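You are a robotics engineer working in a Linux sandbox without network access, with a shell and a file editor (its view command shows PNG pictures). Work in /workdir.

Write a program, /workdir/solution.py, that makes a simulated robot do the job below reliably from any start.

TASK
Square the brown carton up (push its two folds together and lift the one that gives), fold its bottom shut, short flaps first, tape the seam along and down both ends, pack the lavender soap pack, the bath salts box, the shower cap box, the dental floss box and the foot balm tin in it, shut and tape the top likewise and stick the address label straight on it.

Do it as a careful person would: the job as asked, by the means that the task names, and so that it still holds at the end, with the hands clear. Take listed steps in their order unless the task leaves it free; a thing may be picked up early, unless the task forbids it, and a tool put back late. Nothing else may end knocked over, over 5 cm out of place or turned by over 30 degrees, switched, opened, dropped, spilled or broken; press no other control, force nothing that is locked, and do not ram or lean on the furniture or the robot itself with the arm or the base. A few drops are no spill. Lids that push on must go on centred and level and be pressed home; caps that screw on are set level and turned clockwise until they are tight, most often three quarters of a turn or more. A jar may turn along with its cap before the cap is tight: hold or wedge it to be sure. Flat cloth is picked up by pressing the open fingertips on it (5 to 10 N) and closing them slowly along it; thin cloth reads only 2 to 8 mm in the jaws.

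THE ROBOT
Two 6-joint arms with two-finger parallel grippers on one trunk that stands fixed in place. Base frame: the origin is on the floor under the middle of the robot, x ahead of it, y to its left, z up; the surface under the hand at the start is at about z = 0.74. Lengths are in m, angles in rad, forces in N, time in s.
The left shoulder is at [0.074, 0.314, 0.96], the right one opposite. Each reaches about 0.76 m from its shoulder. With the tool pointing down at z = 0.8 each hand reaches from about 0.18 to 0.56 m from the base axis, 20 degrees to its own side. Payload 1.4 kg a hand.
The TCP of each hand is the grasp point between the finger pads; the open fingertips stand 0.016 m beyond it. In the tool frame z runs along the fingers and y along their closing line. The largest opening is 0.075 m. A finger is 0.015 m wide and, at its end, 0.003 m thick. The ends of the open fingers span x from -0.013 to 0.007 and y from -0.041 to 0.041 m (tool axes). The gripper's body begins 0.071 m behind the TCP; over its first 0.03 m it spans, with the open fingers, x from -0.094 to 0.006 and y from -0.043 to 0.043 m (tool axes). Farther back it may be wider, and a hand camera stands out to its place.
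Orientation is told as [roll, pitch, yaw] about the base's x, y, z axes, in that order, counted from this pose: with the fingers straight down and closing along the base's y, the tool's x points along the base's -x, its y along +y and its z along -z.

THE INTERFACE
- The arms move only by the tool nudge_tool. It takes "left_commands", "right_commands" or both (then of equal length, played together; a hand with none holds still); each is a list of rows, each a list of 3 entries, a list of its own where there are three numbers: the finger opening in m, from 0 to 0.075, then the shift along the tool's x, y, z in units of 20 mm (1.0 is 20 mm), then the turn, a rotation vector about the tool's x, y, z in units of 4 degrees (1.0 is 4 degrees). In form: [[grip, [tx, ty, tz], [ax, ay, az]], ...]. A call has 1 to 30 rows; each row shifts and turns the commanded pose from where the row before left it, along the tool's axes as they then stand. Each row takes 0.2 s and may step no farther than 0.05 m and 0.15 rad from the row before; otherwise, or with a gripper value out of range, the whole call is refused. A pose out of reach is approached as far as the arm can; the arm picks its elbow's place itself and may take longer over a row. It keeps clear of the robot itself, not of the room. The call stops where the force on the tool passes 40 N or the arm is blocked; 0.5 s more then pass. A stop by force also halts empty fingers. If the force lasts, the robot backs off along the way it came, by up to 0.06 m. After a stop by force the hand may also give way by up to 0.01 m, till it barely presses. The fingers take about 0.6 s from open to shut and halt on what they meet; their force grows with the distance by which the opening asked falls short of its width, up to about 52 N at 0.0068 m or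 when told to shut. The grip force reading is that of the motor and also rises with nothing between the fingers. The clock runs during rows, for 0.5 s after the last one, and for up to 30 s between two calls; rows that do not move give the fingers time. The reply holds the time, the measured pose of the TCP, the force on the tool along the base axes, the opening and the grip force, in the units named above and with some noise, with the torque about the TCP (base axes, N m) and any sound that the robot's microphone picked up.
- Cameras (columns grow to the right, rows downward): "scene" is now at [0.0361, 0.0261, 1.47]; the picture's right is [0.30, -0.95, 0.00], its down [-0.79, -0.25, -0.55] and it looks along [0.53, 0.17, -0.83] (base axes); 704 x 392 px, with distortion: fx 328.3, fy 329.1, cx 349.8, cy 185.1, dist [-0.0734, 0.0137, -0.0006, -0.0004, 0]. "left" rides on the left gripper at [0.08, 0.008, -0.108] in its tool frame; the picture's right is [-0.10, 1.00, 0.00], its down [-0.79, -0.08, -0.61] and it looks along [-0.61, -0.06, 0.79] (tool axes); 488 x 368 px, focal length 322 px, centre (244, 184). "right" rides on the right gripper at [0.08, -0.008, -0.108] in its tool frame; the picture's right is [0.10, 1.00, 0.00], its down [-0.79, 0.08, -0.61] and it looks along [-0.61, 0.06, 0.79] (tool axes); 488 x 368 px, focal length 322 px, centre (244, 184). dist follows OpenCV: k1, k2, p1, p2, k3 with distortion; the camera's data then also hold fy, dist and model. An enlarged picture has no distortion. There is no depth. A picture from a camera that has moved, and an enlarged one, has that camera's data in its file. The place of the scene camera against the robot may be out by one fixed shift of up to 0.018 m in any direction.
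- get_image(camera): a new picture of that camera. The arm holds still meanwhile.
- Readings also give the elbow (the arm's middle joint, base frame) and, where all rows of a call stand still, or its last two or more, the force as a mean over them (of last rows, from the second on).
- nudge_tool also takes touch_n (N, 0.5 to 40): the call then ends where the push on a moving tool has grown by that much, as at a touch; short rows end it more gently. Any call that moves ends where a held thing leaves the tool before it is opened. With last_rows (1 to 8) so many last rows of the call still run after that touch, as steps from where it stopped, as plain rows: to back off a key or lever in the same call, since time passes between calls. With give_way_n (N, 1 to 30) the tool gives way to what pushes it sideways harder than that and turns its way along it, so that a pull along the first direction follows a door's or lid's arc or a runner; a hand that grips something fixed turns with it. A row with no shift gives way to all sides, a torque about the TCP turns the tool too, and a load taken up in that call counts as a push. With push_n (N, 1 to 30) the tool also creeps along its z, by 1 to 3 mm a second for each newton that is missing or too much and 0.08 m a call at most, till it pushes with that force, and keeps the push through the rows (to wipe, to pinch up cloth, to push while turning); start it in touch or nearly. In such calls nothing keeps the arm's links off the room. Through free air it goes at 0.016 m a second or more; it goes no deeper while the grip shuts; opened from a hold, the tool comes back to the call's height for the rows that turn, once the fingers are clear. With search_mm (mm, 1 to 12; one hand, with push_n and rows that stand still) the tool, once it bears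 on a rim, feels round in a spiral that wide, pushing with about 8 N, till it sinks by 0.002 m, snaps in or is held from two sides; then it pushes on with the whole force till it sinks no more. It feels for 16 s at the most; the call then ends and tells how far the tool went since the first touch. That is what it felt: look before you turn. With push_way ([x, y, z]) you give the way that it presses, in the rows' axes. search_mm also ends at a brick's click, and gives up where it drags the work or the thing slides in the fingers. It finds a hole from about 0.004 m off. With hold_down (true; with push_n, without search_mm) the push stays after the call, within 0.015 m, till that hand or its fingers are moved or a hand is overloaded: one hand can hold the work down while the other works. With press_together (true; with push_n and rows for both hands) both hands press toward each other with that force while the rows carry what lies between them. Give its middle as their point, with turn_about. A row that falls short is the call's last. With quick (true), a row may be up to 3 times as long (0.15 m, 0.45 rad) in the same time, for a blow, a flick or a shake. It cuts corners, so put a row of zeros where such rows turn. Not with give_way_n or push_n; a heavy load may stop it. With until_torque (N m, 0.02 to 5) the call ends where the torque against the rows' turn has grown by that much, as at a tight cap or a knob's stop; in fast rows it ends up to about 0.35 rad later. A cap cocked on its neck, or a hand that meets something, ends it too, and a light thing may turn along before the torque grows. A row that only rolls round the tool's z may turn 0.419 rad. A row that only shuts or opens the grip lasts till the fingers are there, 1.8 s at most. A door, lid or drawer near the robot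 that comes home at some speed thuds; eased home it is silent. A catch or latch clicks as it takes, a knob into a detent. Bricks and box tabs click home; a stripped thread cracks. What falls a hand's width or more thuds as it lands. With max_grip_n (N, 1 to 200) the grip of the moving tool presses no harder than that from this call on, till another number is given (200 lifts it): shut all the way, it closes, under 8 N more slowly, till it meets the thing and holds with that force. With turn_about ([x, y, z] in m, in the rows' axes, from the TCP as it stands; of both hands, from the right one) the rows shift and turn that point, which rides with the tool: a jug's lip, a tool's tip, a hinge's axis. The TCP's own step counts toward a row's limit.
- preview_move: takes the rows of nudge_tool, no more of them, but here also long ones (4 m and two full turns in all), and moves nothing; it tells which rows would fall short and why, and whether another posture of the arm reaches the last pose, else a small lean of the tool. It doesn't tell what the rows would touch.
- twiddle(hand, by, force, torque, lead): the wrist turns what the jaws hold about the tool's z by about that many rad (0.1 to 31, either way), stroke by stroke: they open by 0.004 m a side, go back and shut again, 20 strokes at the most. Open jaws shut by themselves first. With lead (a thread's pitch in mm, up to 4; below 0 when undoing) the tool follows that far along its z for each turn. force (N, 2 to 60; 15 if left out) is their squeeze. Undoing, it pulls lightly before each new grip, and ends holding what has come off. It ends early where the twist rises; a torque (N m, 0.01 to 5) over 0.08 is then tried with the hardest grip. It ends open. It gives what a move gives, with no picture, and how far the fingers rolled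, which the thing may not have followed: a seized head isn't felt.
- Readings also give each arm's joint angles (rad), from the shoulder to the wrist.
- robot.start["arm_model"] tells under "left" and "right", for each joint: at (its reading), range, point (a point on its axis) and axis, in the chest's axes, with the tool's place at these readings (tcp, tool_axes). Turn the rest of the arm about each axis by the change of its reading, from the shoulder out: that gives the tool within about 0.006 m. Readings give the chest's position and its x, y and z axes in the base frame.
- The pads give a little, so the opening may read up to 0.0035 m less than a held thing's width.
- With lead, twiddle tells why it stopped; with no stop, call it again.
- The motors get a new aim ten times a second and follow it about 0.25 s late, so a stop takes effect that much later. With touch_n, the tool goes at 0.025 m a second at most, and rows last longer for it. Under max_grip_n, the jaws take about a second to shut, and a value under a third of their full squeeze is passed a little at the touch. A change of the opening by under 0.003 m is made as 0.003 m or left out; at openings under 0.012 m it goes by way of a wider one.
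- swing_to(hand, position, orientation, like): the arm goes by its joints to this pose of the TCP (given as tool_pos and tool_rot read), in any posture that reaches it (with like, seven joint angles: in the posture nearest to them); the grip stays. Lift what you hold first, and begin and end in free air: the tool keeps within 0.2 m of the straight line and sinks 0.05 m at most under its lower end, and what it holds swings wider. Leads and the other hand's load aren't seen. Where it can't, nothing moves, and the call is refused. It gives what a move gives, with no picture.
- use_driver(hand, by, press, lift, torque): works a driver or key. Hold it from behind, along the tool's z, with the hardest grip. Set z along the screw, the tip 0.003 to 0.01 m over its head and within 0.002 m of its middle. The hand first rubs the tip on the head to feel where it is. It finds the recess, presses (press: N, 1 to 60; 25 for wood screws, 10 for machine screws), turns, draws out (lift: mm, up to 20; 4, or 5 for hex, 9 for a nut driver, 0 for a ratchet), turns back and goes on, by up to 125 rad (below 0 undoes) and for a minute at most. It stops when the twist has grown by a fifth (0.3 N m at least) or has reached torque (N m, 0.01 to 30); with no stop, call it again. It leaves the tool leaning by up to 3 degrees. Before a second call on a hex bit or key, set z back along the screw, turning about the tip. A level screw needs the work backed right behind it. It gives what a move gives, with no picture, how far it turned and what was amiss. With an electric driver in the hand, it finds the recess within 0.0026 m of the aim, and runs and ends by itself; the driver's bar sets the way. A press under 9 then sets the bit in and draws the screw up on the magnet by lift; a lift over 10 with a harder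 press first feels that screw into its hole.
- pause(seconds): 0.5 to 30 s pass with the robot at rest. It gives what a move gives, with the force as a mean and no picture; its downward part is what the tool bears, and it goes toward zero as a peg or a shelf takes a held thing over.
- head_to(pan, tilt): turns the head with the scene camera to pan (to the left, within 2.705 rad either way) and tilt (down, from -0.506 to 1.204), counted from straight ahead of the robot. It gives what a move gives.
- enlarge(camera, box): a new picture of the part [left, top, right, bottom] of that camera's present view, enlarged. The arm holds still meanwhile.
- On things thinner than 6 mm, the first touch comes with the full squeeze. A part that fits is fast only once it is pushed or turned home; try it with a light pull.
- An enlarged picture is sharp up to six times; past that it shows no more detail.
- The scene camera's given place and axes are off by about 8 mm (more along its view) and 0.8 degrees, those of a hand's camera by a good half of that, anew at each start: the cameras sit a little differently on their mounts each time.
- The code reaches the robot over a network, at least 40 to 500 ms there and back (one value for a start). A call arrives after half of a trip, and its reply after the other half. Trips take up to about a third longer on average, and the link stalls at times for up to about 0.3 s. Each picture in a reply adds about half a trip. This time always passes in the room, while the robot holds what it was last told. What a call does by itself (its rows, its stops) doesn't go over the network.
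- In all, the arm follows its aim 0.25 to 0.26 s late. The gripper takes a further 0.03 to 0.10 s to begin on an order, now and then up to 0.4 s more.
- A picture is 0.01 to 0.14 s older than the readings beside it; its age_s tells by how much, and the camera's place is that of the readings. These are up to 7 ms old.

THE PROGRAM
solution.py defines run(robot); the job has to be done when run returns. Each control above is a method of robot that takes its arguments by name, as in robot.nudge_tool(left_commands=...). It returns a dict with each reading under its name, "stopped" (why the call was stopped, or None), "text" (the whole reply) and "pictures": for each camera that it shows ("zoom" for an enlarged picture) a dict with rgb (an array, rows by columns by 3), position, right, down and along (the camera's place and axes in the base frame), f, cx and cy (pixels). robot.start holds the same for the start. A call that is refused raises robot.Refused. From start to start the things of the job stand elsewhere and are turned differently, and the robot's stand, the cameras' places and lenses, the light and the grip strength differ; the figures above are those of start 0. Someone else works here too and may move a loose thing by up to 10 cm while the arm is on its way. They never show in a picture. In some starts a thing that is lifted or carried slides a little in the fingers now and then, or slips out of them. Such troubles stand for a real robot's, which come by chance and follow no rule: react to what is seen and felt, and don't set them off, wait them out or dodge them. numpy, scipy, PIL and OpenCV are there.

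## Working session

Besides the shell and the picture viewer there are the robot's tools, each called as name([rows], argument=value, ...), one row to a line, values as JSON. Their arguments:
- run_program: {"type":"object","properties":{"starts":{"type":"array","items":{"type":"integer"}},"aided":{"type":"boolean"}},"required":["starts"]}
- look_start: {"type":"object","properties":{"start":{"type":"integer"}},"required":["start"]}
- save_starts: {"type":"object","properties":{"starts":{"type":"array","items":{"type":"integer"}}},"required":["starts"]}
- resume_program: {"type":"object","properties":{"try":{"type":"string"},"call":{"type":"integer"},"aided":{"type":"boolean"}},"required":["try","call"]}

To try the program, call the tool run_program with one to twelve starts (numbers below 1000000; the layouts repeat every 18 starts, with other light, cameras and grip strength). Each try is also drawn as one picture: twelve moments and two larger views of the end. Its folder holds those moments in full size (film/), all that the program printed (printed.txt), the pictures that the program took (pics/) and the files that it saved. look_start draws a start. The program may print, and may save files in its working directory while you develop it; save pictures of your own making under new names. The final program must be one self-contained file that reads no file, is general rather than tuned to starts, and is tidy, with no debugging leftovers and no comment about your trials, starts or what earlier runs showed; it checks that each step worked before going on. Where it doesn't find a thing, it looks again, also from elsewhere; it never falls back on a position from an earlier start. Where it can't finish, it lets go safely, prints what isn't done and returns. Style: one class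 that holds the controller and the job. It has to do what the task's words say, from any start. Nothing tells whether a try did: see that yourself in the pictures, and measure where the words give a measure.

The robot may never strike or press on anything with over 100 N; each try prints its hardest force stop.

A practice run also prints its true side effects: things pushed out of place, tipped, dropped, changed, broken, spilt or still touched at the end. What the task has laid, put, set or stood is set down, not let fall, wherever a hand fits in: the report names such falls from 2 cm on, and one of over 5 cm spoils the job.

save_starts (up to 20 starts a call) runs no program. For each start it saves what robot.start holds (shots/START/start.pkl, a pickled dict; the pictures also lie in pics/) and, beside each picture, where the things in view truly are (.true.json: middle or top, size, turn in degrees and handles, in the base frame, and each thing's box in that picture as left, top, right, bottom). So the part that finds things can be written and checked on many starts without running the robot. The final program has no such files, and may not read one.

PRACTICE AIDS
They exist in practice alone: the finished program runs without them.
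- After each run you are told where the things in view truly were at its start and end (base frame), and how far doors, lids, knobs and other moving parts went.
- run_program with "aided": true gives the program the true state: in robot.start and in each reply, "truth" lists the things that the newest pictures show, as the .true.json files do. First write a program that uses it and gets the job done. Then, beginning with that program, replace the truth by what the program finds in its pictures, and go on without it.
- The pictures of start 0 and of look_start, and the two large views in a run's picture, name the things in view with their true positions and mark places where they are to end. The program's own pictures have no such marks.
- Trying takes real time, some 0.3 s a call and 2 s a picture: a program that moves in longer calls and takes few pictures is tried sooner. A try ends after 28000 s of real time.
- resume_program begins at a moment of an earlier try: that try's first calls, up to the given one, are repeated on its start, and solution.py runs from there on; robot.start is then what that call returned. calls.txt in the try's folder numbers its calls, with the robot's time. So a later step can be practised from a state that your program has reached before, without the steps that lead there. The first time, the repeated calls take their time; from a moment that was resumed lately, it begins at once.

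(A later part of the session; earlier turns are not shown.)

```bash
cd /workdir; cat src/e_move.py
```

```text
    # ---------------------------------------------------------------- moving the carton between both hands

    def is_shut(self):
        return self.flaps[UPPER, ::2].min() > 75

    def hull(self):
        """The block that holds the carton, in the carton's frame."""
        corners = corners_of(carton_panels(self.shear, self.flaps))
        return block(corners.min(0), corners.max(0))

    def standing_room(self, cartons, more=()):
        """The room that the standing carton and its upper flaps have at some poses."""
        middle, half = block((-0.114, -0.079, -0.126), (0.114, 0.079, 0.05))
        flaps = corners_of(placed(cartons, carton_panels(self.shear, self.flaps)[4:8]))
        return np.minimum(self.berth(cartons @ middle, half, more), self.free_space(flaps) - 0.01)

    def best_place(self, rating, ranges, enough, period):
        """The x, y and yaw at which the carton stands best for a step, as near as can be to where it is."""
        near, now = self.carton, yaw_of(self.carton)

        def anywhere(x, y, yaw, *choice):
            carton = flat_pose(x, y, yaw, near[2, 3])
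            away = np.hypot(x - near[0, 3], y - near[1, 3]) + 0.002 * np.abs(yaw - now)
            room = self.standing_room(carton, placed(self.homes['gun'], GUN_BLOCKS))
            return np.minimum(rating(carton, *choice), room) - 0.005 * away[:, 0]

        spot, rate = self.search(anywhere, [(0.28, 0.52), (-0.28, 0.15), (now - period / 2, now + period / 2)] + ranges, enough)
        print('!there', np.round(spot, 3), r1([rate]))
        return spot[:3], rate

    def arrange(self, rating, ranges, enough, period=180):
        """The best numbers for a step, as rating(carton, *numbers) judges. Where need be, the carton is moved first."""
        for attempt in range(5):
            choice, rate = self.search(lambda *choice: rating(self.carton, *choice), ranges, enough)
            print('!here', np.round(choice, 3), r1([rate]))
            if rate >= (-0.006 if self.is_shut() and not self.packed else enough):
                return choice
            spot, better = self.best_place(rating, ranges, enough, period)
            if rate >= max(better - 0.001 - 0.002 * attempt, enough - 0.012):
                return choice
            if self.is_shut():
                self.slide(spot, period, 2 * HINGE[0] + CARD, (0.095, 0.055))
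                self.look_over()
            else:
                self.drag(*spot, period)
        raise Trouble('there is no place on the table where the arms can work on the carton')

    def flap_hold(self, wall, along, side, skew):
        return flap_frame(self.shear, wall, self.flaps[UPPER, wall]) @ flap_grip(along, GRIP_DEPTH, side, skew)

    def glance(self, hand):
        """Lines a hand up with the carton by a picture of its own. The correction lasts till the hand travels on."""
        picture, spread = self.hand_picture(hand), np.r_[POSTURE_ERRORS, np.where(self.flaps[UPPER] < 75, 2, 0.01)]

        def flaps(x):
            return self.flaps + [x[6:], [0] * 4]

        def camera(picture, x):
            return self.camera_of(picture, {hand: self.errors[hand] + np.r_[x[:6], np.zeros(6)]})

        first = np.r_[self.rough_errors([picture], POSTURE_ERRORS), np.zeros(4)]
        x, (share,) = self.fit_outline([picture], lambda x: placed(self.carton, carton_panels(self.shear, flaps(x))),
                                       np.zeros(10), spread, (14, 10, 6, 4, 3), camera, first)
        print('!glance', hand, r1((apply(forward(hand, self.aim[hand] + x[:6]), Z * .04) - apply(self.aimed(hand), Z * .04)) @ self.aimed(hand)[:3, :3]), r1(x[6:], 1), r1([np.linalg.norm(x / spread) / 10, share], 100))
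        if share < 0.4:
            self.confirm()
            return
        self.flaps = flaps(x)
        self.read_flaps({**picture, 'pose': camera(picture, x)}, 12)
        self.trim(hand, self.trims[hand] + x[:6])

    def take_flap(self, hand, hold):
        """Grips a flap at a hold that is given in the carton's frame."""
        self.travel(hand, self.carton @ hold @ moved(0, 0, -0.05), 0.04)
        self.glance(hand)
        self.follow(hand, self.carton @ hold @ moved(0, 0, vec(-0.046, -0.042, -0.036, -0.028, -0.018, -0.008, 0)))
        self.grip(hand, 0, max_grip_n=200)
        self.check_flap(hand)

    def has_flap(self, hand):
        self.rep('flap',0)
        return 0.001 < self.state[hand + '_grip_width'] < 0.008

    def check_flap(self, hand):
        if not self.has_flap(hand):
            raise Trouble('the flap is not between the fingers')

    def leave_flap(self, hand, distance=0.048):
        self.grip(hand, 0.024)
        self.move(hand, self.aimed(hand) @ moved(0, 0, -distance), 0.012)

    def dragging_rates(self, cartons, tried=True):
        """The room that each of the grips for dragging has on a way of the carton, as far as they are to be tried."""
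        panels = carton_panels(self.shear, self.flaps)[:8]
        rates = np.where(np.broadcast_to(tried, (len(DRAGGERS), len(DRAG_GRIPS))), 0.0, -1)
        for (hand, wall), row in zip(DRAGGERS, rates):
            poses, some = cartons @ self.flap_hold(wall, *DRAG_GRIPS.T[..., None]), row == 0
            row[some] = np.minimum(inverse(hand, poses[some])[1].min(-1), 0)
            if (some := row == 0).any():
                others = placed(cartons, panels[4:4 + wall] + panels[5 + wall:])
                row[some] = np.minimum(self.rate(hand, poses[some], (), opening=0.03, other=False, more=others),
                                       self.rate(hand, poses[some, -1:] @ moved(0, 0, -0.05), (), opening=0.036, other=False))
        return np.minimum(rates, 0.008) - 0.003 * np.abs(DRAG_GRIPS[:, 0])

    def plan_dragging(self, x, y, yaw, period):
        """The first leg and its grip, on the shortest way over some random stops to near a place and turn."""
        height = self.carton[2, 3]
        goals = vec(x, y, yaw + period * np.arange(60)) + np.linspace(0, (0.03, 0.04, 12), 60) * self.random.normal(size=(60, 3))
        stops = np.vstack([goals, self.random.uniform((0.3, -0.28, 0), (0.54, 0.15, 360), (900, 3))])
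        stops = stops[self.standing_room(flat_pose(*stops.T[..., None], height)) > -0.004][:260]
        stops = np.vstack([(*self.carton[:2, 3], yaw_of(self.carton)), stops])
        rates = np.array([self.dragging_rates(flat_pose(*stop, height)[None]) for stop in stops], np.float32)
        rooms = np.array([np.minimum(one, rates).max((1, 2)) for one in rates])
        legs, grips = wrap(stops - stops[:, None]), {}
        misses = np.hypot(*(stops[:, :2] - (x, y)).T) + 0.002 * np.abs(wrap(stops[:, 2] - yaw, period))

        def way(a, b, count):
            return flat_pose(*(stops[a] + np.linspace(0, legs[a, b], count)).T, height)

        for _ in range(400):
            costs = 1 + np.linalg.norm(legs * (2, 2, 0.002), axis=2) + 300 * np.maximum(0.006 - rooms, 0)
            totals, before = dijkstra(costs, indices=0, return_predecessors=True)
            path = [1 + (totals + 40 * misses)[1:].argmin()]
            while path[0]:
                path.insert(0, before[path[0]])
            unchecked = [leg for leg in zip(path, path[1:]) if leg not in grips]
            if not unchecked:
                break
            for a, b in unchecked:
                cartons, both = way(a, b, 8)[1:], np.minimum(rates[a], rates[b])
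                grips[a, b] = np.minimum(self.dragging_rates(cartons, both > -0.006), both)
                rooms[a, b] = min(grips[a, b].max(), self.standing_room(cartons) + 0.008)
        self.demand(rooms[0, path[1]], 'move the carton')
        dragger, grip = divmod(grips[0, path[1]].argmax(), len(DRAG_GRIPS))
        print('!drag', _, r1(rooms[path[:-1], path[1:]]), *DRAGGERS[dragger], np.round(DRAG_GRIPS[grip], 2), *[r1(stops[k] * (1, 1, .001)) for k in path[1:]], r1([misses[path[-1]]]))
        return way(0, path[1], max(14, int(abs(legs[0, path[1], 2]) / 5))), *DRAGGERS[dragger], DRAG_GRIPS[grip]

    def drag(self, *goal):
        """Takes the carton by a long flap and slides it toward a place and turn."""
        cartons, hand, wall, grip = self.plan_dragging(*goal)
        hold = self.flap_hold(wall, *grip)
        self.park(OTHER[hand])
        self.take_flap(hand, hold)
        cartons = pose(np.linspace(place(self.carton - cartons[0]), 0, len(cartons))) @ cartons
        self.follow(hand, raised(cartons, 0.005) @ hold, push=0.5 * self.weight * Z)
        self.carton = cartons[-1]
        self.move(hand, raised(self.carton, -0.001) @ hold)
        self.leave_flap(hand)
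        self.look_over()

    def berth(self, T, half, more=()):
        """The room that a block has on its way (..., poses, 4, 4), less a margin: to the things and the table's edge."""
        points = rim_of(T, half)
        small = corners_of([part for name in THINGS for part in self.room.get(name, ())] + list(more))
        gap = np.minimum(self.free_space(points), block_distance((T, half), small).min((-1, -2)))
        return np.minimum(gap - 0.012, self.on_table(points).min((-1, -2)) + 0.01)

    def tipped(self, start, way, counts, end_x, end_y, turn):
        """The carton's poses through a quarter turn about its short axis, close over the table."""
        (middle, half), x, y = self.hull(), start[..., 0, 3], start[..., 1, 3]
        keys = [(x, y, 0, 0, 0)] * 2 + [((x + end_x) / 2, (y + end_y) / 2, turn / 2, 45, 0.012), (end_x, end_y, turn, 90, 0)]
        x, y, yaw, roll, lift = glide(keys, counts)
        carton = flat_pose(x, y, yaw) @ pose(R=start[..., :3, :3]) @ spun(Y, way * roll)
        return raised(carton, TABLE + lift - corners_of([(carton @ middle, half)])[..., 2].min(-1))

    def tipping_rate(self, hand, hold, cartons, other=False):
        """The room for a hand that tips the carton. Where given, the other hand's joints count at the start."""
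        (middle, half), poses = self.hull(), cartons @ hold
        ends = poses[:, ::4] @ moved(0, 0, -0.05)
        rooms = [self.rate(hand, poses, (), opening=0.004, other=False, more=placed(cartons, carton_panels(90.0)[:4])),
                 self.rate(hand, ends, (), opening=0.036, other=False),
                 self.berth(cartons[:, 1:] @ middle, half) - 0.005]
        if other is not False:
            rooms.append(self.rate(hand, joined(poses[:, :1], poses[:, :1], ends[:, :1]), (), opening=0.036, other=other))
        return np.min(rooms, 0)

    def upright_rate(self, hand, wall, start, way, mate, along, side, skew, *end):
        """How well a hand takes the carton, which stands on its end, over from its mate's pose and tips it upright."""
        cartons, mates = self.tipped(start, way, (1, 2, 2), *end), mate @ moved(0, 0, vec(0, -0.06, 0))
        room = self.tipping_rate(hand, self.flap_hold(wall, along, side, skew), cartons, inverse(OTHER[hand], mates)[0])
        return np.minimum(room, 0.012) + 0.1 * self.packing_rate(cartons[:, -1:])

    def tip_over(self, hand, hold, way, end):
        """Turns the carton, which a hand holds by a flap, through a quarter turn and sets it down."""
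        cartons = self.tipped(self.carton, way, (1, 9, 9), *end)
        self.stands = [cartons[-1], self.carton]
        self.load[hand] = np.r_[self.weight * 0.7 * Z, place(inv(hold))]
        self.follow(hand, raised(cartons, 0.003) @ hold)
        self.load[hand], self.carton = None, cartons[-1]
        self.move(hand, raised(self.carton, -0.001) @ hold, 0.002)
        self.check_flap(hand)

    def press_on(self, hand, hold):
        self.move(hand, hold, 0.008)
        self.follow(hand, [hold] * 3, push=np.outer(vec(0.3, 0.7, 1), -HOLD_DOWN * Z))

    def ease_off(self, hand):
        """Ends a push and draws the fingers off along their own length, so that the card does not come along."""
        hold = self.aimed(hand)
        self.follow(hand, [hold, hold] + list(hold @ moved(0, 0, vec(-0.005, -0.011, -0.018))) + [lifted(hold)])

    def hold_down(self, hand, mates, push):
        """Presses a hand on the taped top, clear of the other hand's poses and ready to bear that hand's push."""
        top = self.carton @ spun(X, 180) @ moved(0, 0, HINGE[0] + CARD / 2)
        mate, near = inverse(OTHER[hand], mates)[0], apply(inv(top), place(mates[-1]))
        mate[1] += bend_for(OTHER[hand], mate[1], push)

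        def rating(x, y, azimuth, tilt, spin):
            hold = pressing(top, x, y, azimuth, tilt, spin)
            room = self.rate(hand, joined(hold, hold, lifted(hold)), push=-HOLD_DOWN * Z - push, opening=HOLD_OPENING,
                             other=mate, more=self.panels()[:4])
            return np.minimum(room, 0.015) - (5e-5 * tilt + 0.02 * np.abs(x - near[0] / 2) + 0.1 * np.abs(y - 0.7 * near[1]))[:, 0]

        choice, rate = self.search(rating, [(-0.08, 0.08), (-0.055, 0.055), (-180, 180), (0, 55), (-180, 180)], 0.005)
        print('!hold', np.round(choice, 2), r1([rate]))
        self.demand(rate + 0.01, 'hold the carton down')
        self.travel(hand, lifted(pressing(top, *choice)), HOLD_OPENING)
        self.press_on(hand, pressing(top, *choice))

    def corner_rate(self, hand, carton, wall, end):
        """The room for a hand that comes to the end of a lower long flap. The carton's z points down."""
        poses = carton @ moved(end * (1 - wall) * vec(0, 0.045), 0, 0) @ corner_grip(wall, end, 0.03, 50)
        return self.rate(hand, poses, ('table',), other=False)

    def plan_turning(self):
        """The hand, the wall, the corner and the numbers with which the carton is best stood on an end wall."""
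        def best(hand, wall, end, next_wall):
            def rating(height, tilt, *choice):
                hold, way = corner_grip(wall, end, height, tilt), end * (1 - wall)
                cartons = self.tipped(self.carton, way, (1, 2, 2), *choice[:3])
                entry = self.carton @ moved(0.045 * way, 0, 0) @ hold
                return np.min([self.tipping_rate(hand, hold, cartons) + 0.004, self.rate(hand, entry, other=False),
                               self.upright_rate(OTHER[hand], next_wall, cartons[:, -1:], way, cartons[:, -1:] @ hold,
                                                 *choice[3:])], 0)

            choice, rate = self.search(rating, [(0.022, 0.033), (46, 58)] + TIPPING_RANGES[3:] + TIPPING_RANGES, 0.004)
            return rate, hand, wall, end, choice

        options = [best(hand, wall, end, next_wall) for hand in HANDS for wall in (FRONT, BACK) for end in (-1, 1)
                   if self.corner_rate(hand, self.carton, wall, end) > -0.015
                   for next_wall in (FRONT, BACK)]
        return max(options, key=lambda option: option[0], default=[-1, 'left', 0, 0, 0])

    def stand_on_end(self):
        """One hand holds the carton down; the other reaches in at a lower long flap's end, tips it by that and keeps hold."""
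        rate, hand, wall, end, choice = self.plan_turning()
        print('!end', r1([rate]), hand, wall, end, np.round(choice, 2))
        self.demand(rate, 'turn the carton over')
        hold, outward = corner_grip(wall, end, *choice[:2]), (self.carton @ wall_frame(90.0, wall))[:3, 0] * end
        gaps, mate = np.linspace(0.045, 0, 10), OTHER[hand]
        entry, pushes = pose(np.outer(gaps, outward)), np.outer(np.clip(1 - gaps / 0.025, 0, 1), -3.5 * outward)
        self.travel(hand, entry[0] @ self.carton @ hold, 0.028)
        self.hold_down(mate, entry[[0, -1, -1]] @ self.carton @ hold, pushes[-1])
        self.glance(hand)
        self.play({hand: self.steps(hand, entry @ self.carton @ hold, push=pushes),
                   mate: self.steps(mate, [self.aimed(mate)] * len(gaps), push=-pushes - HOLD_DOWN * Z)})
        self.follow(hand, [self.aimed(hand)] * 2, 0, push=pushes[-1], max_grip_n=200)
        self.play({hand: self.steps(hand, [self.aimed(hand)]), mate: self.steps(mate, [self.aimed(mate)], push=-HOLD_DOWN * Z)})
        if not self.has_flap(hand):
            self.follow(hand, entry[::-1] @ self.aimed(hand), 0.012)
        self.ease_off(mate)
        self.park(mate)
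        self.check_flap(hand)
        self.tip_over(hand, hold, end * (1 - wall), choice[2:5])
        return hand

    def stand_upright(self, holder):
        """Takes the carton, which stands on its end, over from the hand that may still hold it, and tips it upright."""
        way = np.sign(self.carton[2, 0])

        def best(hand, wall):
            choice, rate = self.search(lambda *choice: self.upright_rate(hand, wall, self.carton, way, self.aimed(OTHER[hand]), *choice),
                                       TIPPING_RANGES, 0.004)
            return rate, hand, wall, choice

        for attempt in range(4):
            self.survey([self.scene_picture(place(self.carton), 0.24)], (0.012, 0.012, 0), (1, 1, 5), 0, [[3, 8] * 2, [0] * 4],
                        (30, 20, 12, 6, 3, 3))
            options = [best(hand, wall) for hand in HANDS if hand != holder for wall in (FRONT, BACK)]
            rate, hand, wall, choice = max(options, key=lambda option: option[0])
            print('!upright', r1([rate]), hand, wall, np.round(choice, 2))
            hold = self.flap_hold(wall, *choice[:3])
            with suppress(Trouble):
                self.take_flap(hand, hold)
                break
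            print('?handover')
            self.leave_flap(hand)
            self.park(hand)
        if holder:
            self.leave_flap(holder, 0.07)
            self.park(holder)
        self.check_flap(hand)
        self.tip_over(hand, hold, way, choice[3:])
        self.leave_flap(hand)

    def turn_over(self):
        """Turns the carton onto its taped bottom in two quarter turns, from however it stands by now."""
        if self.is_shut():
            self.carton, self.shear, self.flaps = self.carton @ spun(Y, 180), 90.0, np.array([[0.0] * 4, [90.0] * 4])
        for self.carton in self.stands:
            with suppress(Trouble):
                self.look_over(2, 0)
                break
        holder = self.stand_on_end() if self.carton[2, 2] < -0.5 else None
        if self.carton[2, 2] < 0.5:
            self.stand_upright(holder)
        self.carton = flat_pose(*self.carton[:2, 3], yaw_of(self.carton), TABLE + HINGE[0] + CARD / 2)
        self.look_over(5)
```

```bash
cd /workdir; cat src/b_motion.py
```

```text
class Packer:
    """Controls the two arms and does the packing job."""

    def __init__(self, robot):
        self.robot = robot
        self.state = dict(robot.start)
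        self.random = np.random.default_rng(0)
        self.room = {'robot': [PLATE, MAST], 'table': [block((-1, -2, 0), (2, 2, TABLE))]}
        self.table, self.overview, self.rolling, self.failures = None, None, None, 0
        self.things, self.homes, self.packed, self.sizes, self.weight = {}, {}, {}, dict(GOODS), 1.0
        self.carton, self.shear, self.flaps, self.stands = None, FLAT, np.zeros((2, 4)), []
        self.opening = {hand: self.state[hand + '_grip_width'] for hand in HANDS}
        self.carried, self.held, self.load = (dict.fromkeys(HANDS) for _ in range(3))
        self.errors = {'scene': np.zeros(6), 'left': np.zeros(12), 'right': np.zeros(12)}
        self.mounts = {hand: inv(self.read_pose(hand)) @ camera_pose(self.state['pictures'][hand]) for hand in HANDS}
        self.trims = {hand: np.zeros(6) for hand in HANDS}
        self.aim, self.command, self.lead = {}, {}, {hand: np.zeros(6) for hand in HANDS}
        for hand in HANDS:
            self.restart(hand)

    # ---------------------------------------------------------------- arm control

    def read_pose(self, hand):
        axes = Rotation.from_euler('xyz', self.state[hand + '_tool_rot']).as_matrix() @ DOWN
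        return pose(self.state[hand + '_tool_pos'], axes)

    def joint_error(self, hand):
        """How far the links truly stand from what the motors read: fixed offsets and the first joint's play."""
        return self.errors[hand][:6] + self.trims[hand] - vec(0.6 * self.lead[hand][0], 0, 0, 0, 0, 0)

    def trim(self, hand, errors):
        """Sets the further joint errors that hold in the present posture."""
        self.aim[hand], self.trims[hand] = self.aim[hand] + errors - self.trims[hand], errors

    def joints(self, hand):
        return inverse(hand, self.read_pose(hand))[0] + self.joint_error(hand)

    def tool(self, hand):
        return forward(hand, self.joints(hand))

    def tip(self, hand):
        return apply(self.tool(hand), Z * TIP)

    def aimed(self, hand):
        return forward(hand, self.aim[hand])

    def force(self, hand, point=Z * TIP):
        """The force on a point of the tool, from how far each joint is bent away from its command."""
        q = inverse(hand, self.read_pose(hand))[0]
        points, axes, tcp, R = chain(hand, q)
        bent = q - inverse(hand, self.command[hand])[0] + self.lead[hand] + bend_for(hand, q, self.load[hand])
        levers = np.cross(axes, tcp + R @ point - points) / (STIFFNESS * FRICTION_LEAD)[:, None]
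        return np.linalg.lstsq(levers, bent / FRICTION_LEAD, rcond=None)[0]

    def restart(self, hand):
        """Takes the measured pose as the commanded one, as the robot does after a stop."""
        self.command[hand] = self.read_pose(hand)
        self.aim[hand], self.lead[hand] = self.joints(hand), np.zeros(6)

    def synchronise(self, hand):
        """Tells the robot the commanded pose outright, since rows only add to it. The hand has to be in free air."""
        T = self.command[hand]
        angles = Rotation.from_matrix(T[:3, :3] @ DOWN).as_euler('xyz')
        self.state.update(self.robot.swing_to(hand=hand, position=place(T).tolist(), orientation=angles.tolist(),
                                              like=self.state[hand + '_joint angles']))

    def rows_for(self, hand, steps):
        """Rows for steps of (joint angles, opening, force to push with), with friction and load fed forward."""
        rows = []
        for q, opening, push in steps:
            change = q - self.aim[hand]
            self.lead[hand] = np.clip(self.lead[hand] + 6 * change, -FRICTION_LEAD, FRICTION_LEAD)
            bend = bend_for(hand, q, push) + bend_for(hand, q, self.load[hand])
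            motors = q - self.joint_error(hand) + self.lead[hand] + bend
            goal = forward(hand, np.clip(motors, Q_MIN + 0.01, Q_MAX - 0.01))
            parts = []
            for T in line(self.command[hand], goal, 0.049, 0.148):
                step = inv(self.command[hand]) @ T
                parts.append([float(np.clip(opening, 0, OPEN)), (step[:3, 3] / 0.02).tolist(),
                              (rotvec(step[:3, :3]) / (4 * DEG)).tolist()])
                self.command[hand] = T
            rows.append(parts)
            self.aim[hand], self.opening[hand] = q, opening
        return rows

    def play(self, steps, **options):
        """Plays joint steps for one hand or both together."""
        count = max(map(len, steps.values()))
        parts = {hand: self.rows_for(hand, s + s[-1:] * (count - len(s))) for hand, s in steps.items()}
        self.dcheck()
        rows = {hand: [] for hand in steps}
        for k in range(count):
            longest = max(len(parts[hand][k]) for hand in steps)
            for hand in steps:
                part = parts[hand][k]
                rows[hand] += part + [[part[-1][0], [0, 0, 0], [0, 0, 0]]] * (longest - len(part))
        for first in range(0, max(map(len, rows.values())), 30):
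            commands = {hand + '_commands': r[first:first + 30] for hand, r in rows.items()}
            self.state.update(self.robot.nudge_tool(**commands, **options))
            self.dwatch()
            if self.state['stopped']:
                for hand in HANDS:
                    self.restart(hand)
                raise Trouble(f"the arm was stopped: {self.state['stopped']}")

    def steps(self, hand, poses, opening=None, push=None):
        q, margin = inverse(hand, np.array(poses))
        if margin.min() < -0.15:
            raise Trouble(f'the {hand} hand cannot reach that far')
        pushes = push if np.ndim(push) == 2 else [push] * len(q)
        return [(one, self.opening[hand] if opening is None else opening, push) for one, push in zip(q, pushes)]

    def follow(self, hand, poses, opening=None, push=None, **options):
        self.play({hand: self.steps(hand, poses, opening, push)}, **options)

    def grip(self, hand, opening, **options):
        self.follow(hand, [self.aimed(hand)] * 2, opening, **options)

    def move(self, hand, goal, step=0.02, opening=None, push=None, **options):
        """Moves one hand in a straight line."""
        self.follow(hand, line(self.aimed(hand), goal, step), opening, push, **options)

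    # ---------------------------------------------------------------- way finding

    def clearance(self, hand, q, ignore=(), opening=None, other=True, more=(), held=None):
        """Least distance of the arm at joint angles (..., 6) from the room, from more blocks and from the other arm."""
        centres, radii = arm_balls(hand, q, self.opening[hand] if opening is None else opening,
                                   self.held[hand] if held is None else held)
        centres, least = centres.astype(np.float32), np.full(centres.shape[:-2], 1.0)
        if 'tips' in ignore:
            centres, radii = np.delete(centres, FINGERTIPS, -2), np.delete(radii, FINGERTIPS)
        for name, blocks in {**self.room, 'more': more}.items():
            first = 4 if name == 'robot' else 0
            for obstacle in () if name in ignore else blocks:
                least = np.minimum(least, (block_distance(obstacle, centres[..., first:, :]) - radii[first:]).min(-1))
        guards = apply(forward(hand, q - self.errors[hand][:6]), GUARDS[:, :3])
        for obstacle in GUARDED:
            least = np.minimum(least, (block_distance(obstacle, guards) - GUARDS[:, 3]).min(-1))
        least = np.minimum(least, ball_gap(centres[..., 16:, :], radii[16:], centres[..., :10, :], radii[:10]) + 0.01)
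        if other is not False:
            mate = OTHER[hand]
            theirs = arm_balls(mate, self.aim[mate] if other is True else other, self.opening[mate], self.held[mate])
            least = np.minimum(least, ball_gap(centres, radii, *theirs) - 0.01)
        return least

    def rate(self, hand, ways, ignore=('tips',), push=None, **options):
        """How much room each of some ways (..., poses, 4, 4) leaves: to obstacles, and to joint limits (a tenth)."""
        q, margin = inverse(hand, ways)
        room = np.minimum(margin / 10, self.clearance(hand, q, ignore, **options))
        if push is not None:
            q = q + bend_for(hand, q, push)
            limits = np.minimum(q - Q_MIN, Q_MAX - q).min(-1) / 10
            options.update(more=(), held=np.empty((0, 4)))
            room = np.minimum(np.minimum(room, limits), self.clearance(hand, q, set(self.room) - {'robot'}, **options))
        return room.min(-1)

    def free_space(self, points, ignore=()):
        """How far points (..., poses, n, 3) stay from the things on the table."""
        return np.min([block_distance(obstacle, points).min((-1, -2)) for name, blocks in self.room.items()
                       for obstacle in blocks if name != 'table' and name not in ignore], 0)

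    def search(self, rating, ranges, enough=-np.inf):
        """The numbers within their ranges that rate best, and that rate. It tries anew while that is not enough.

        Clouds of random trials move toward their best members and shrink; the worse half is dropped now and then.
        """
        low, high = np.array(ranges, float).T
        best, best_rate = None, -np.inf

        def rated(trials):
            nonlocal best, best_rate
            numbers = low + trials.reshape(-1, len(low)) * (high - low)
            rates = rating(*numbers.T[..., None])
            if rates.max() > best_rate:
                best, best_rate = numbers[rates.argmax()], rates.max()
            return rates.reshape(trials.shape[:-1])

        for _ in range(3):
            trials = self.random.random((3, 192, len(low)))
            middles = np.vstack(trials)[np.argsort(-np.concatenate([rated(part) for part in trials]))[:12], None]
            spreads = np.full(middles.shape, 0.18)
            for k in range(6 + len(low)):
                size = 192 // len(middles)
                trials = np.clip(middles + spreads * self.random.normal(size=(len(middles), size, len(low))), 0, 1)
                rates = rated(trials)
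                elite = np.take_along_axis(trials, np.argsort(-rates)[:, :size // 5, None], 1)
                weights = np.log((size // 5 + 0.5) / np.arange(1, size // 5 + 1))[None]
                weights /= weights.sum()
                spreads = np.sqrt(0.6 * spreads ** 2 + 0.4 * weights @ (elite - middles) ** 2)
                middles = weights @ elite
                if (k + 1) % (2 + len(low) // 6) == 0:
                    kept = np.argsort(-rates.max(1))[:max(len(middles) // 2, 1)]
                    middles, spreads = middles[kept], spreads[kept]
            if best_rate >= enough:
                break
        return best, best_rate

    def demand(self, rate, purpose):
        if rate < -0.006:
            raise Trouble(f'there is no room to {purpose}')

    def plan(self, hand, goal, ignore=(), gap=0.025):
        """A way through joint space that keeps clear of everything (two trees grown toward each other)."""
        start = self.aim[hand]
        ends = np.array([start, goal])
        end_gaps = np.minimum(self.clearance(hand, ends, ignore), gap) - 0.002
        weights = vec(1, 1, 0.8, 0.5, 0.4, 0.3)

        def free(a, b):
            count = int(np.abs((b - a) * weights).max() / 0.02) + 2
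            q = np.linspace(a, b, count)
            away = np.abs((q[:, None] - ends) * weights).max(-1)
            needed = np.minimum((end_gaps + 0.08 * away).min(-1), gap)
            return all((self.clearance(hand, q[i::3], ignore) >= needed[i::3]).all() for i in range(min(3, count)))

        if free(start, goal):
            return [start, goal]
        trees = [([start], [None]), ([goal], [None])]
        low = np.maximum(ends.min(0) - 0.9, Q_MIN + vec(.1, .1, .5, .1, .1, .1))
        high = np.minimum(ends.max(0) + 0.9, Q_MAX - 0.1)

        def nearest(tree, q):
            return int(np.linalg.norm((np.array(tree[0]) - q) * weights, axis=1).argmin())

        def branch(tree, i):
            return [] if i is None else branch(tree, tree[1][i]) + [tree[0][i]]

        for attempt in range(1500):
            tree, mate = trees[attempt % 2], trees[1 - attempt % 2]
            wish = self.random.uniform(low, high)
            i = nearest(tree, wish)
            reach = wish - tree[0][i]
            new = tree[0][i] + reach * min(1, self.random.uniform(0.05, 0.4) / np.linalg.norm(reach * weights))
            if not free(tree[0][i], new):
                continue
            tree[0].append(new)
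            tree[1].append(i)
            j = nearest(mate, new)
            if free(new, mate[0][j]):
                way = branch(tree, len(tree[0]) - 1) + branch(mate, j)[::-1]
                way = way[::-1] if attempt % 2 else way
                for _ in range(25):
                    if len(way) > 2:
                        a, b = sorted(self.random.choice(len(way) - 1, 2, replace=False))
                        p, q = (way[k] + (way[k + 1] - way[k]) * self.random.random() for k in (a, b))
                        if free(p, q):
                            way = way[:a + 1] + [p, q] + way[b + 1:]
                return way
        if gap < 0.005:
            raise Trouble(f'there is no free way for the {hand} arm')
        return self.plan(hand, goal, ignore, gap / 2)

    def travel(self, hand, goal, opening=None, ignore=(), pace=1.0):
        """Takes the hand to a pose through free air."""
        q, margin = inverse(hand, goal)
        if margin < 0:
            raise Trouble(f'the {hand} hand cannot reach that far')
        opening = self.opening[hand] if opening is None else opening
        self.trim(hand, np.zeros(6))
        for _ in range(3):
            self.opening[hand] = max(opening, self.opening[hand])
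            self.room['carton'] = self.panels()
            try:
                way = self.plan(hand, q, ignore)
            finally:
                del self.room['carton']
            fine = np.vstack([np.linspace(a, b, 40) for a, b in zip(way, way[1:])])
            _, _, tcp, R = chain(hand, fine)
            rows = np.r_[0, np.cumsum(np.maximum(np.linalg.norm(np.diff(tcp, axis=0), axis=1) / 0.04,
                                                 np.linalg.norm(np.diff(R, axis=0), axis=(1, 2)) / 0.18))] / pace
            marks = rows[-1] - np.r_[np.linspace(rows[-1], 1, int(rows[-1]) + 1)[1:], 0.4, 0.1, 0]
            path = np.column_stack([np.interp(marks, rows, column) for column in fine.T])
            self.play({hand: [(one, opening, None) for one in path]})
            miss = np.abs((self.joints(hand) - q) / FRICTION_LEAD).max()
            print('~', r1((self.joints(hand) - q) / FRICTION_LEAD, 1), end='') if miss > 2.5 else 0
            if miss < 9:
                if miss > 3.5:
                    with suppress(self.robot.Refused):
                        self.synchronise(hand)
                    print('~~', r1((self.joints(hand) - q) / FRICTION_LEAD, 1), end='')
                return
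            print('?desync', hand, r1(self.joints(hand) - q))
            self.restart(hand)
            self.synchronise(hand)
        raise Trouble(f'the {hand} arm does not follow its command')
```

```bash
cd /workdir; cat src/f_tape.py src/w_job.py
```

```text
    # ---------------------------------------------------------------- carrying things

    def take(self, hand, name, grasp, opening):
        """Comes down on a thing that lies on the table, grips it and lifts it."""
        self.travel(hand, lifted(self.things[name] @ grasp, HOVER), opening)
        if not self.still_there(name, hand):
            raise Trouble(f'the {name} has been moved')
        goal = self.things[name] @ grasp
        self.follow(hand, lifted(goal, HOVER * vec(1, 0.8, 0.6, 0.4, 0.22, 0.1, 0.03, 0)))
        self.grip(hand, 0, max_grip_n=GOODS_GRIP if name in GOODS else 200)
        self.carried[hand] = name, grasp, max(self.state[hand + '_grip_width'], 0.017)
        self.check_grip(hand)
        self.homes.setdefault(name, self.things[name])
        del self.room[name]
        self.held[hand] = balls_of(grasp, self.sizes.get(name))
        self.load[hand] = np.r_[Z, 0, 0, 0] if name in GOODS else np.r_[3.4 * Z, apply(inv(grasp), (0.02, 0, 0.028))]
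        self.move(hand, raised(goal, 0.08), 0.015)
        self.check_grip(hand)

    def holding(self, hand):
        name, _, width = self.carried[hand]
        return width - (0.012 if name in GOODS else 0.002) < self.state[hand + '_grip_width'] < (0.072 if name in GOODS else 0.026)

    def check_grip(self, hand):
        if not self.holding(hand):
            raise Trouble(f'the {self.carried[hand][0]} is not between the fingers')

    def release(self, hand, opening):
        self.grip(hand, opening)
        self.carried[hand] = self.held[hand] = self.load[hand] = None

    def lay(self, hand, spot):
        """Sets what the hand carries down on the table."""
        name, grasp, _ = self.carried[hand]
        self.travel(hand, raised(spot @ grasp, 0.05))
        self.move(hand, raised(spot @ grasp, 0.002), 0.01)
        self.load[hand] = None
        self.move(hand, spot @ grasp)
        self.check_grip(hand)
        self.release(hand, min(self.state[hand + '_grip_width'] + 0.038, OPEN))
        self.put(name, spot)
        self.move(hand, raised(spot @ grasp, 0.08))

    # ---------------------------------------------------------------- the tape gun

    def carrying_rate(self, spot, along, tilt):
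        ways = joined(*(raised(T @ carrying(along, tilt), vec(0, 0.08)) for T in (self.things['gun'], spot)))
        room = self.rate('right', ways, ('tips', 'gun'), opening=0.06, other=False)
        return np.minimum(room, 0.018) - (0.1 * np.abs(along + 0.062) + 1e-4 * np.abs(tilt - 20))[:, 0]

    def move_gun(self, spot):
        """Takes the gun to another place on the table and makes sure that it lies there."""
        choice, rate = self.search(lambda *choice: self.carrying_rate(spot, *choice), CARRYING_RANGES)
        print('!carry', np.round(choice, 3), r1([rate]))
        self.take('right', 'gun', carrying(*choice), 0.06)
        self.lay('right', spot)
        self.park('right')
        change = inv(spot) @ self.find('gun')
        if np.linalg.norm(place(change)) > 0.025 or abs(yaw_of(change)) > 12:
            raise Trouble('the tape gun does not lie where it should')

    def turning_place(self):
        """A free place where the gun can be laid down with the one grasp and taken with the other."""
        carton, = placed(self.carton, [self.hull()])

        def rating(x, y, yaw, *choice):
            spot = flat_pose(x, y, yaw)
            points = apply(spot, GUN_BALLS[:, :3])
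            room = np.min([self.rate('right', raised(spot @ TAPING, vec(0, 0.08)), ('tips', 'gun'), opening=0.06, other=False),
                           self.free_space(points, ('gun',)) - 0.02, self.on_table(points).min((-1, -2)) - 0.02,
                           block_distance(carton, points).min((-1, -2)) - 0.02], 0)
            return np.minimum(room, 0.018) + self.carrying_rate(spot, *choice) - 0.05 * points[..., 1].max((-1, -2))

        choice, rate = self.search(rating, [(0.25, 0.65), (-0.7, -0.25), (-130, 130)] + CARRYING_RANGES, 0.05)
        print('!park', np.round(choice, 3), r1([rate]))
        return flat_pose(*choice[:3])

    def taping_poses(self, carton, press_x, press_tilt, hold_x, azimuth, tilt, spin):
        """The seam, and where the left hand first presses the flaps shut and later holds the carton down."""
        seam = seam_of(carton)
        return seam, pressing(seam, press_x, 0, 0, press_tilt), pressing(seam, hold_x, 0.052, azimuth, tilt, spin)

    def taping_rate(self, carton, first, second, change_x, third, fourth, last, *left):
        seam, press, hold = self.taping_poses(carton, *left)
        box = [block((-0.1135, -0.0785, -0.2), (0.1135, 0.0785, 0), seam)]
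        keys = [(0.15, -TAIL, first)] * 2 + [(ROLLED, 0.02, first), (0.105, 0.012, second), (change_x, 0.012, third),
                                             (-0.1135, 0.012, fourth), (-ROLLED, -LAST_TAIL, last),
                                             (-ROLLED - 0.015, -LAST_TAIL, CUTTING)]
        gun = gun_at(seam, *glide(keys, (1, 1, 1, 2, 3, 1, 2))) @ TAPING
        presses, holds = raised(press, vec(0, 0.08)), joined(hold, lifted(hold))
        options = dict(ignore=('gun',), opening=HANDLE_WIDTH, held=balls_of(TAPING))
        holding = inverse('left', holds)[0]
        room = np.min([self.rate('left', joined(presses, holds), ('tips', 'gun'), -SHUTTING * Z, opening=0.05,
                                 other=False, more=box),
                       self.rate('right', gun[:, :5], other=inverse('left', press)[0], **options),
                       self.rate('right', gun[:, 4:5], other=holding[:, 1:], **options),
                       self.rate('right', gun[:, 4:], other=holding[:, :1], **options),
                       self.rate('right', gun[:, 7:9], push=roller_push(seam, vec(-2, 5), vec(-7, -2)), other=False,
                                 **options)], 0)
        pushes = roller_push(seam, vec(0, -6, -3, 0, 0, 0, 0, -2, 6, 6, 0), vec(0, 0, -6, -6, -6, -6, -6, -6, -2, 0, 0))
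        room = np.min([room, commanded_gap(press, -SHUTTING * Z, gun[:, :5], pushes[..., :5, :]) - 0.018,
                       commanded_gap(hold, -HOLD_DOWN * Z, gun[:, 4:], pushes[..., 4:, :]) - 0.018], 0)
        if not self.packed:
            corners = [self.corner_rate('right', carton @ spun(Y, 180), wall, end) for wall in (FRONT, BACK) for end in (-1, 1)]
            room = np.minimum(room, np.max(corners, 0) + 0.004)
        awkward = 0.2 * np.maximum(0.43 - carton[..., 0, 3], 0) + 5e-4 * np.maximum(np.abs(wrap(yaw_of(carton) + 47, 180)) - 18, 0)
        return np.minimum(room, 0.016) - (awkward + 3e-5 * (left[1] + left[4] + np.abs(first - 92))
                                          + 1e-5 * (np.abs(first - second) + np.abs(second - third)))[:, 0]

    def roller(self, seam):
        return apply(inv(seam) @ self.tool('right') @ inv(TAPING), ROLLER)

    def roll(self, seam, point, pitch, push, steered):
        """Takes the roller on to a point in the seam's frame with a push. It is steered across the seam and one more way."""
        start, goal = self.rolling[:7], np.r_[point, push, pitch]
        stages = int(np.ceil(max(*np.abs(goal - start) / np.r_[[0.012] * 3, [1.5] * 3, 7], 1)))
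        steered = Y + np.abs(steered)
        for stage in range(1, stages + 1):
            miss = self.rolling[:3] - self.roller(seam)
            trim = self.rolling[7:] * np.where(steered + (np.abs(push) < 2), 1, 0.75) + 0.6 * steered * np.clip(miss, -0.012, 0.012)
            aim = np.r_[start + (goal - start) * stage / stages, np.clip(trim, -0.04, 0.04)]
            values, self.rolling = np.linspace(self.rolling, aim, 4)[1:], aim
            poses = gun_at(seam @ pose(values[:, :3] + values[:, 7:]), 0, 0, values[:, 6]) @ TAPING
            self.follow('right', poses, 0, roller_push(seam, values[:, 3], values[:, 5]))
            self.rollrep(seam)

    def round_corner(self, seam, corner, way, inward):
        """Rolls gently along one face till the roller has gone round its end, and gives the roller's place then."""
        pitch, level = self.rolling[6], self.roller(seam) @ inward
        for _ in range(22):
            sunk = self.roller(seam) @ inward - level
            if sunk > 0.018:
                rest = corner + ROLLER_RADIUS * way + inward * ((self.roller(seam) - corner) @ inward)
                self.rolling[7:] += self.rolling[:3] - rest
                self.rolling[:3] = rest
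                return rest
            step = 0.004 * way if sunk < 0.005 else 0.002 * way + 0.003 * inward
            self.roll(seam, self.rolling[:3] + step, pitch, 2.4 * inward - 1.2 * way * (sunk > 0.011), way * (sunk < 0.005))
        raise Trouble('the tape gun does not get round the corner')

    def flap_left_open(self):
        """Tells whether the left hand's camera sees card where a long flap would be if it stood upright."""
        picture = self.hand_picture('left')
        beside = picture['clear'] * (cv2.dilate(silhouette(picture, self.panels()), np.ones((31, 31))) == 0)
        areas = [beside * (silhouette(picture, [flap]) > 0) for flap in placed(self.carton, carton_panels(90.0)[4:8:2])]
        print('!open', [(int(area.sum()), round(100 * (picture['card'] * area).sum() / (area.sum() + 500))) for area in areas])
        return any((picture['card'] * area).sum() > 0.27 * (area.sum() + 500) for area in areas)

    def press_shut(self, left):
        """Presses both long flaps down, each with one fingertip of the left hand, and keeps them so."""
        for _ in range(3):
            self.travel('left', raised(self.taping_poses(self.carton, *left)[1], 0.08), OPEN)
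            self.glance('left')
            press, rest = self.taping_poses(self.carton, *left)[1], self.flaps[UPPER, ::2].copy()
            if rest.min() < LEAST_CREASE:
                break
            hover = pose(0.048 * Z - self.carton[:3, 1] * FLAP / 2 * np.diff(np.sin(rest * DEG))) @ press
            self.move('left', hover, 0.01)
            self.play({'left': [self.steps('left', [between(hover, press, k)], OPEN - 0.041 * k,
                                           -Z * min(SHUTTING, 2 + 26 * k))[0] for k in np.linspace(0, 1, 14)]})
            self.flaps[UPPER, ::2] = 90
            share, = self.survey([self.scene_picture(place(self.carton), 0.22)], (0.008, 0.008, 0), (0, 0, 3))
            self.rep('shut',0)
            shut = share > 0.7 and self.state['left_grip_width'] < 0.0365 and (rest.min() > 48 or not self.flap_left_open())
            self.flaps[UPPER, ::2] = rest.clip(52)
            if shut:
                return
            print('?press', share)
            self.follow('left', raised(self.aimed('left'), np.linspace(0, 0.09, 12)))
            self.look_over(8)
        raise Trouble('the long flaps do not go down together')

    def tape(self):
        """Shuts the long flaps and runs one strip of tape up the one end, along the seam and down the other."""
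        for wall in (FRONT, BACK):
            if self.flaps[UPPER, wall] < LEAST_CREASE + 2:
                self.crease(wall)
        first, second, change_x, third, fourth, last, *left = self.arrange(self.taping_rate, TAPING_RANGES, 0.005)
        self.park('left')
        self.take('right', 'gun', TAPING, 0.06)
        self.press_shut(left)
        seam, _, hold = self.taping_poses(self.carton, *left)
        self.travel('right', gun_at(seam, 0.15, -TAIL, first) @ TAPING)
        self.run_tape(seam, hold, first, second, change_x, third, fourth, last)
        self.ease_off('left')
        self.park('left')
        self.lay('right', self.things['gun'])
        self.look_over()
        if not (self.is_shut() and self.taped()):
            raise Trouble('the tape does not cover the seam')

    def taped(self):
        """Tells whether the whole seam is more deeply coloured than the bare card beside it."""
        seam = seam_of(self.carton)
        picture = self.scene_picture(place(seam), 0.16)
        points = vec(np.linspace(-0.1, 0.1, 21)[:, None], vec(-0.01, 0.01, -0.05, 0.05), 0)
        saturation = sample(colours(picture['rgb'])[1], project(picture, apply(seam, points)))
        print('!taped', r1(saturation[:, :2].min(1) / np.median(saturation[:, 2:]), 10))
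        return (saturation[:, :2] > 1.3 * np.median(saturation[:, 2:])).mean() > 0.9

    def run_tape(self, seam, hold, first, second, change_x, third, fourth, last):
        corner, top = (ROLLED - ROLLER_RADIUS) * X, ROLLER_RADIUS * Z
        self.rolling = np.r_[0.15, 0, -TAIL, 0, 0, 0, first, 0, 0, 0]
        self.roll(seam, (ROLLED + 0.002, 0, -TAIL), first, 0 * X, X + Z)
        self.roll(seam, (ROLLED, 0, -TAIL), first, -5 * X, Z)
        self.roll(seam, (ROLLED, 0, -0.026), first, -5 * X, Z)
        self.roll(seam, (ROLLED, 0, -0.016), first, -2.4 * X, Z)
        point = self.round_corner(seam, corner, Z, -X)
        self.roll(seam, point - 0.016 * X, second, -6 * Z, X)
        self.roll(seam, top + change_x * X, third, -6 * Z, X)
        self.flaps[UPPER, ::2] = 90
        self.ease_off('left')
        self.travel('left', lifted(hold), HOLD_OPENING)
        self.press_on('left', hold)
        self.rep('hold',0)
        self.roll(seam, top - 0.08 * X, fourth, -6 * Z, X)
        self.roll(seam, top - 0.094 * X, fourth, -2.4 * Z, X)
        point = self.round_corner(seam, -corner, -X, -Z)
        self.roll(seam, point - 0.012 * Z, fourth, 5 * X, Z)
        end = vec(-ROLLED, 0, -LAST_TAIL)
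        self.roll(seam, end, last, 5 * X, Z)
        for pitch in np.arange(last + 6, CUTTING, 5):
            self.roll(seam, end, pitch, 5 * X, Z)
            if 'snap' in self.state['text']:
                break
        self.roll(seam, end, pitch, 0 * X, Z)
        self.roll(seam, end - 0.024 * X, pitch, 0 * X, Z)
        self.move('right', raised(self.aimed('right'), 0.1), 0.012)
        self.rep('cut',0)

    # ---------------------------------------------------------------- the job

    def let_go(self):
        """Sets down what the hands carry, opens them and takes them clear."""
        taken = [carried[0] for carried in self.carried.values() if carried]
        for hand in HANDS:
            with suppress(Trouble, self.robot.Refused):
                if self.carried[hand] and self.holding(hand):
                    self.lay(hand, self.things[self.carried[hand][0]])
                self.release(hand, min(self.state[hand + '_grip_width'] + 0.022, OPEN))
                if self.clearance(hand, self.aim[hand], more=self.panels()) < 0.02:
                    ways = [self.aimed(hand) @ moved(0, 0, -0.05), raised(self.aimed(hand), 0.05)]
                    self.move(hand, max(ways, key=lambda T: min(inverse(hand, T)[1], 0)), 0.012)
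                self.park(hand)
        if self.shear != FLAT:
            with suppress(Trouble):
                self.look_over(10, 4)
        for name in taken:
            with suppress(Trouble):
                if name not in GOODS or not self.lies_in_carton(name):
                    self.find(name)

    def shutting(self, end, peak):
        return [(f'folding the short flaps of the {end}', self.fold_short_flaps, peak),
                (f'folding the front flap of the {end}', self.crease, FRONT),
                (f'folding the back flap of the {end}', self.crease, BACK), (f'taping the {end}', self.tape)]

    def work(self):
        """Does the steps in their order. A step that goes wrong is tried again."""
        steps = [('finding the things', self.look_round),
                 ('laying the tape gun ready', lambda: self.move_gun(self.turning_place())),
                 ('squaring the carton up', self.square_up), *self.shutting('bottom', 150),
                 ('turning the carton over', self.turn_over),
                 *((f'packing the {name}', self.pack, name) for row in ROWS for name in row), *self.shutting('top', 138),
                 ('laying the label on', self.stick_label), ('pressing the label', self.press_label),
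                 ('putting the tape gun back', lambda: self.move_gun(self.homes['gun']))]
        for number, (name, step, *arguments) in enumerate(steps):
            if self.dstep(number, name): continue
            for self.failures in range(7):
                try:
                    step(*arguments)
                    break
                except (Trouble, self.robot.Refused) as trouble:
                    reason = trouble
                    self.dtrouble(trouble)
                    self.let_go()
            else:
                print(f'Not done, because {reason}:', ', '.join(name for name, *_ in steps[number:]))
                return
        print('The carton is packed, taped and labelled.')
```

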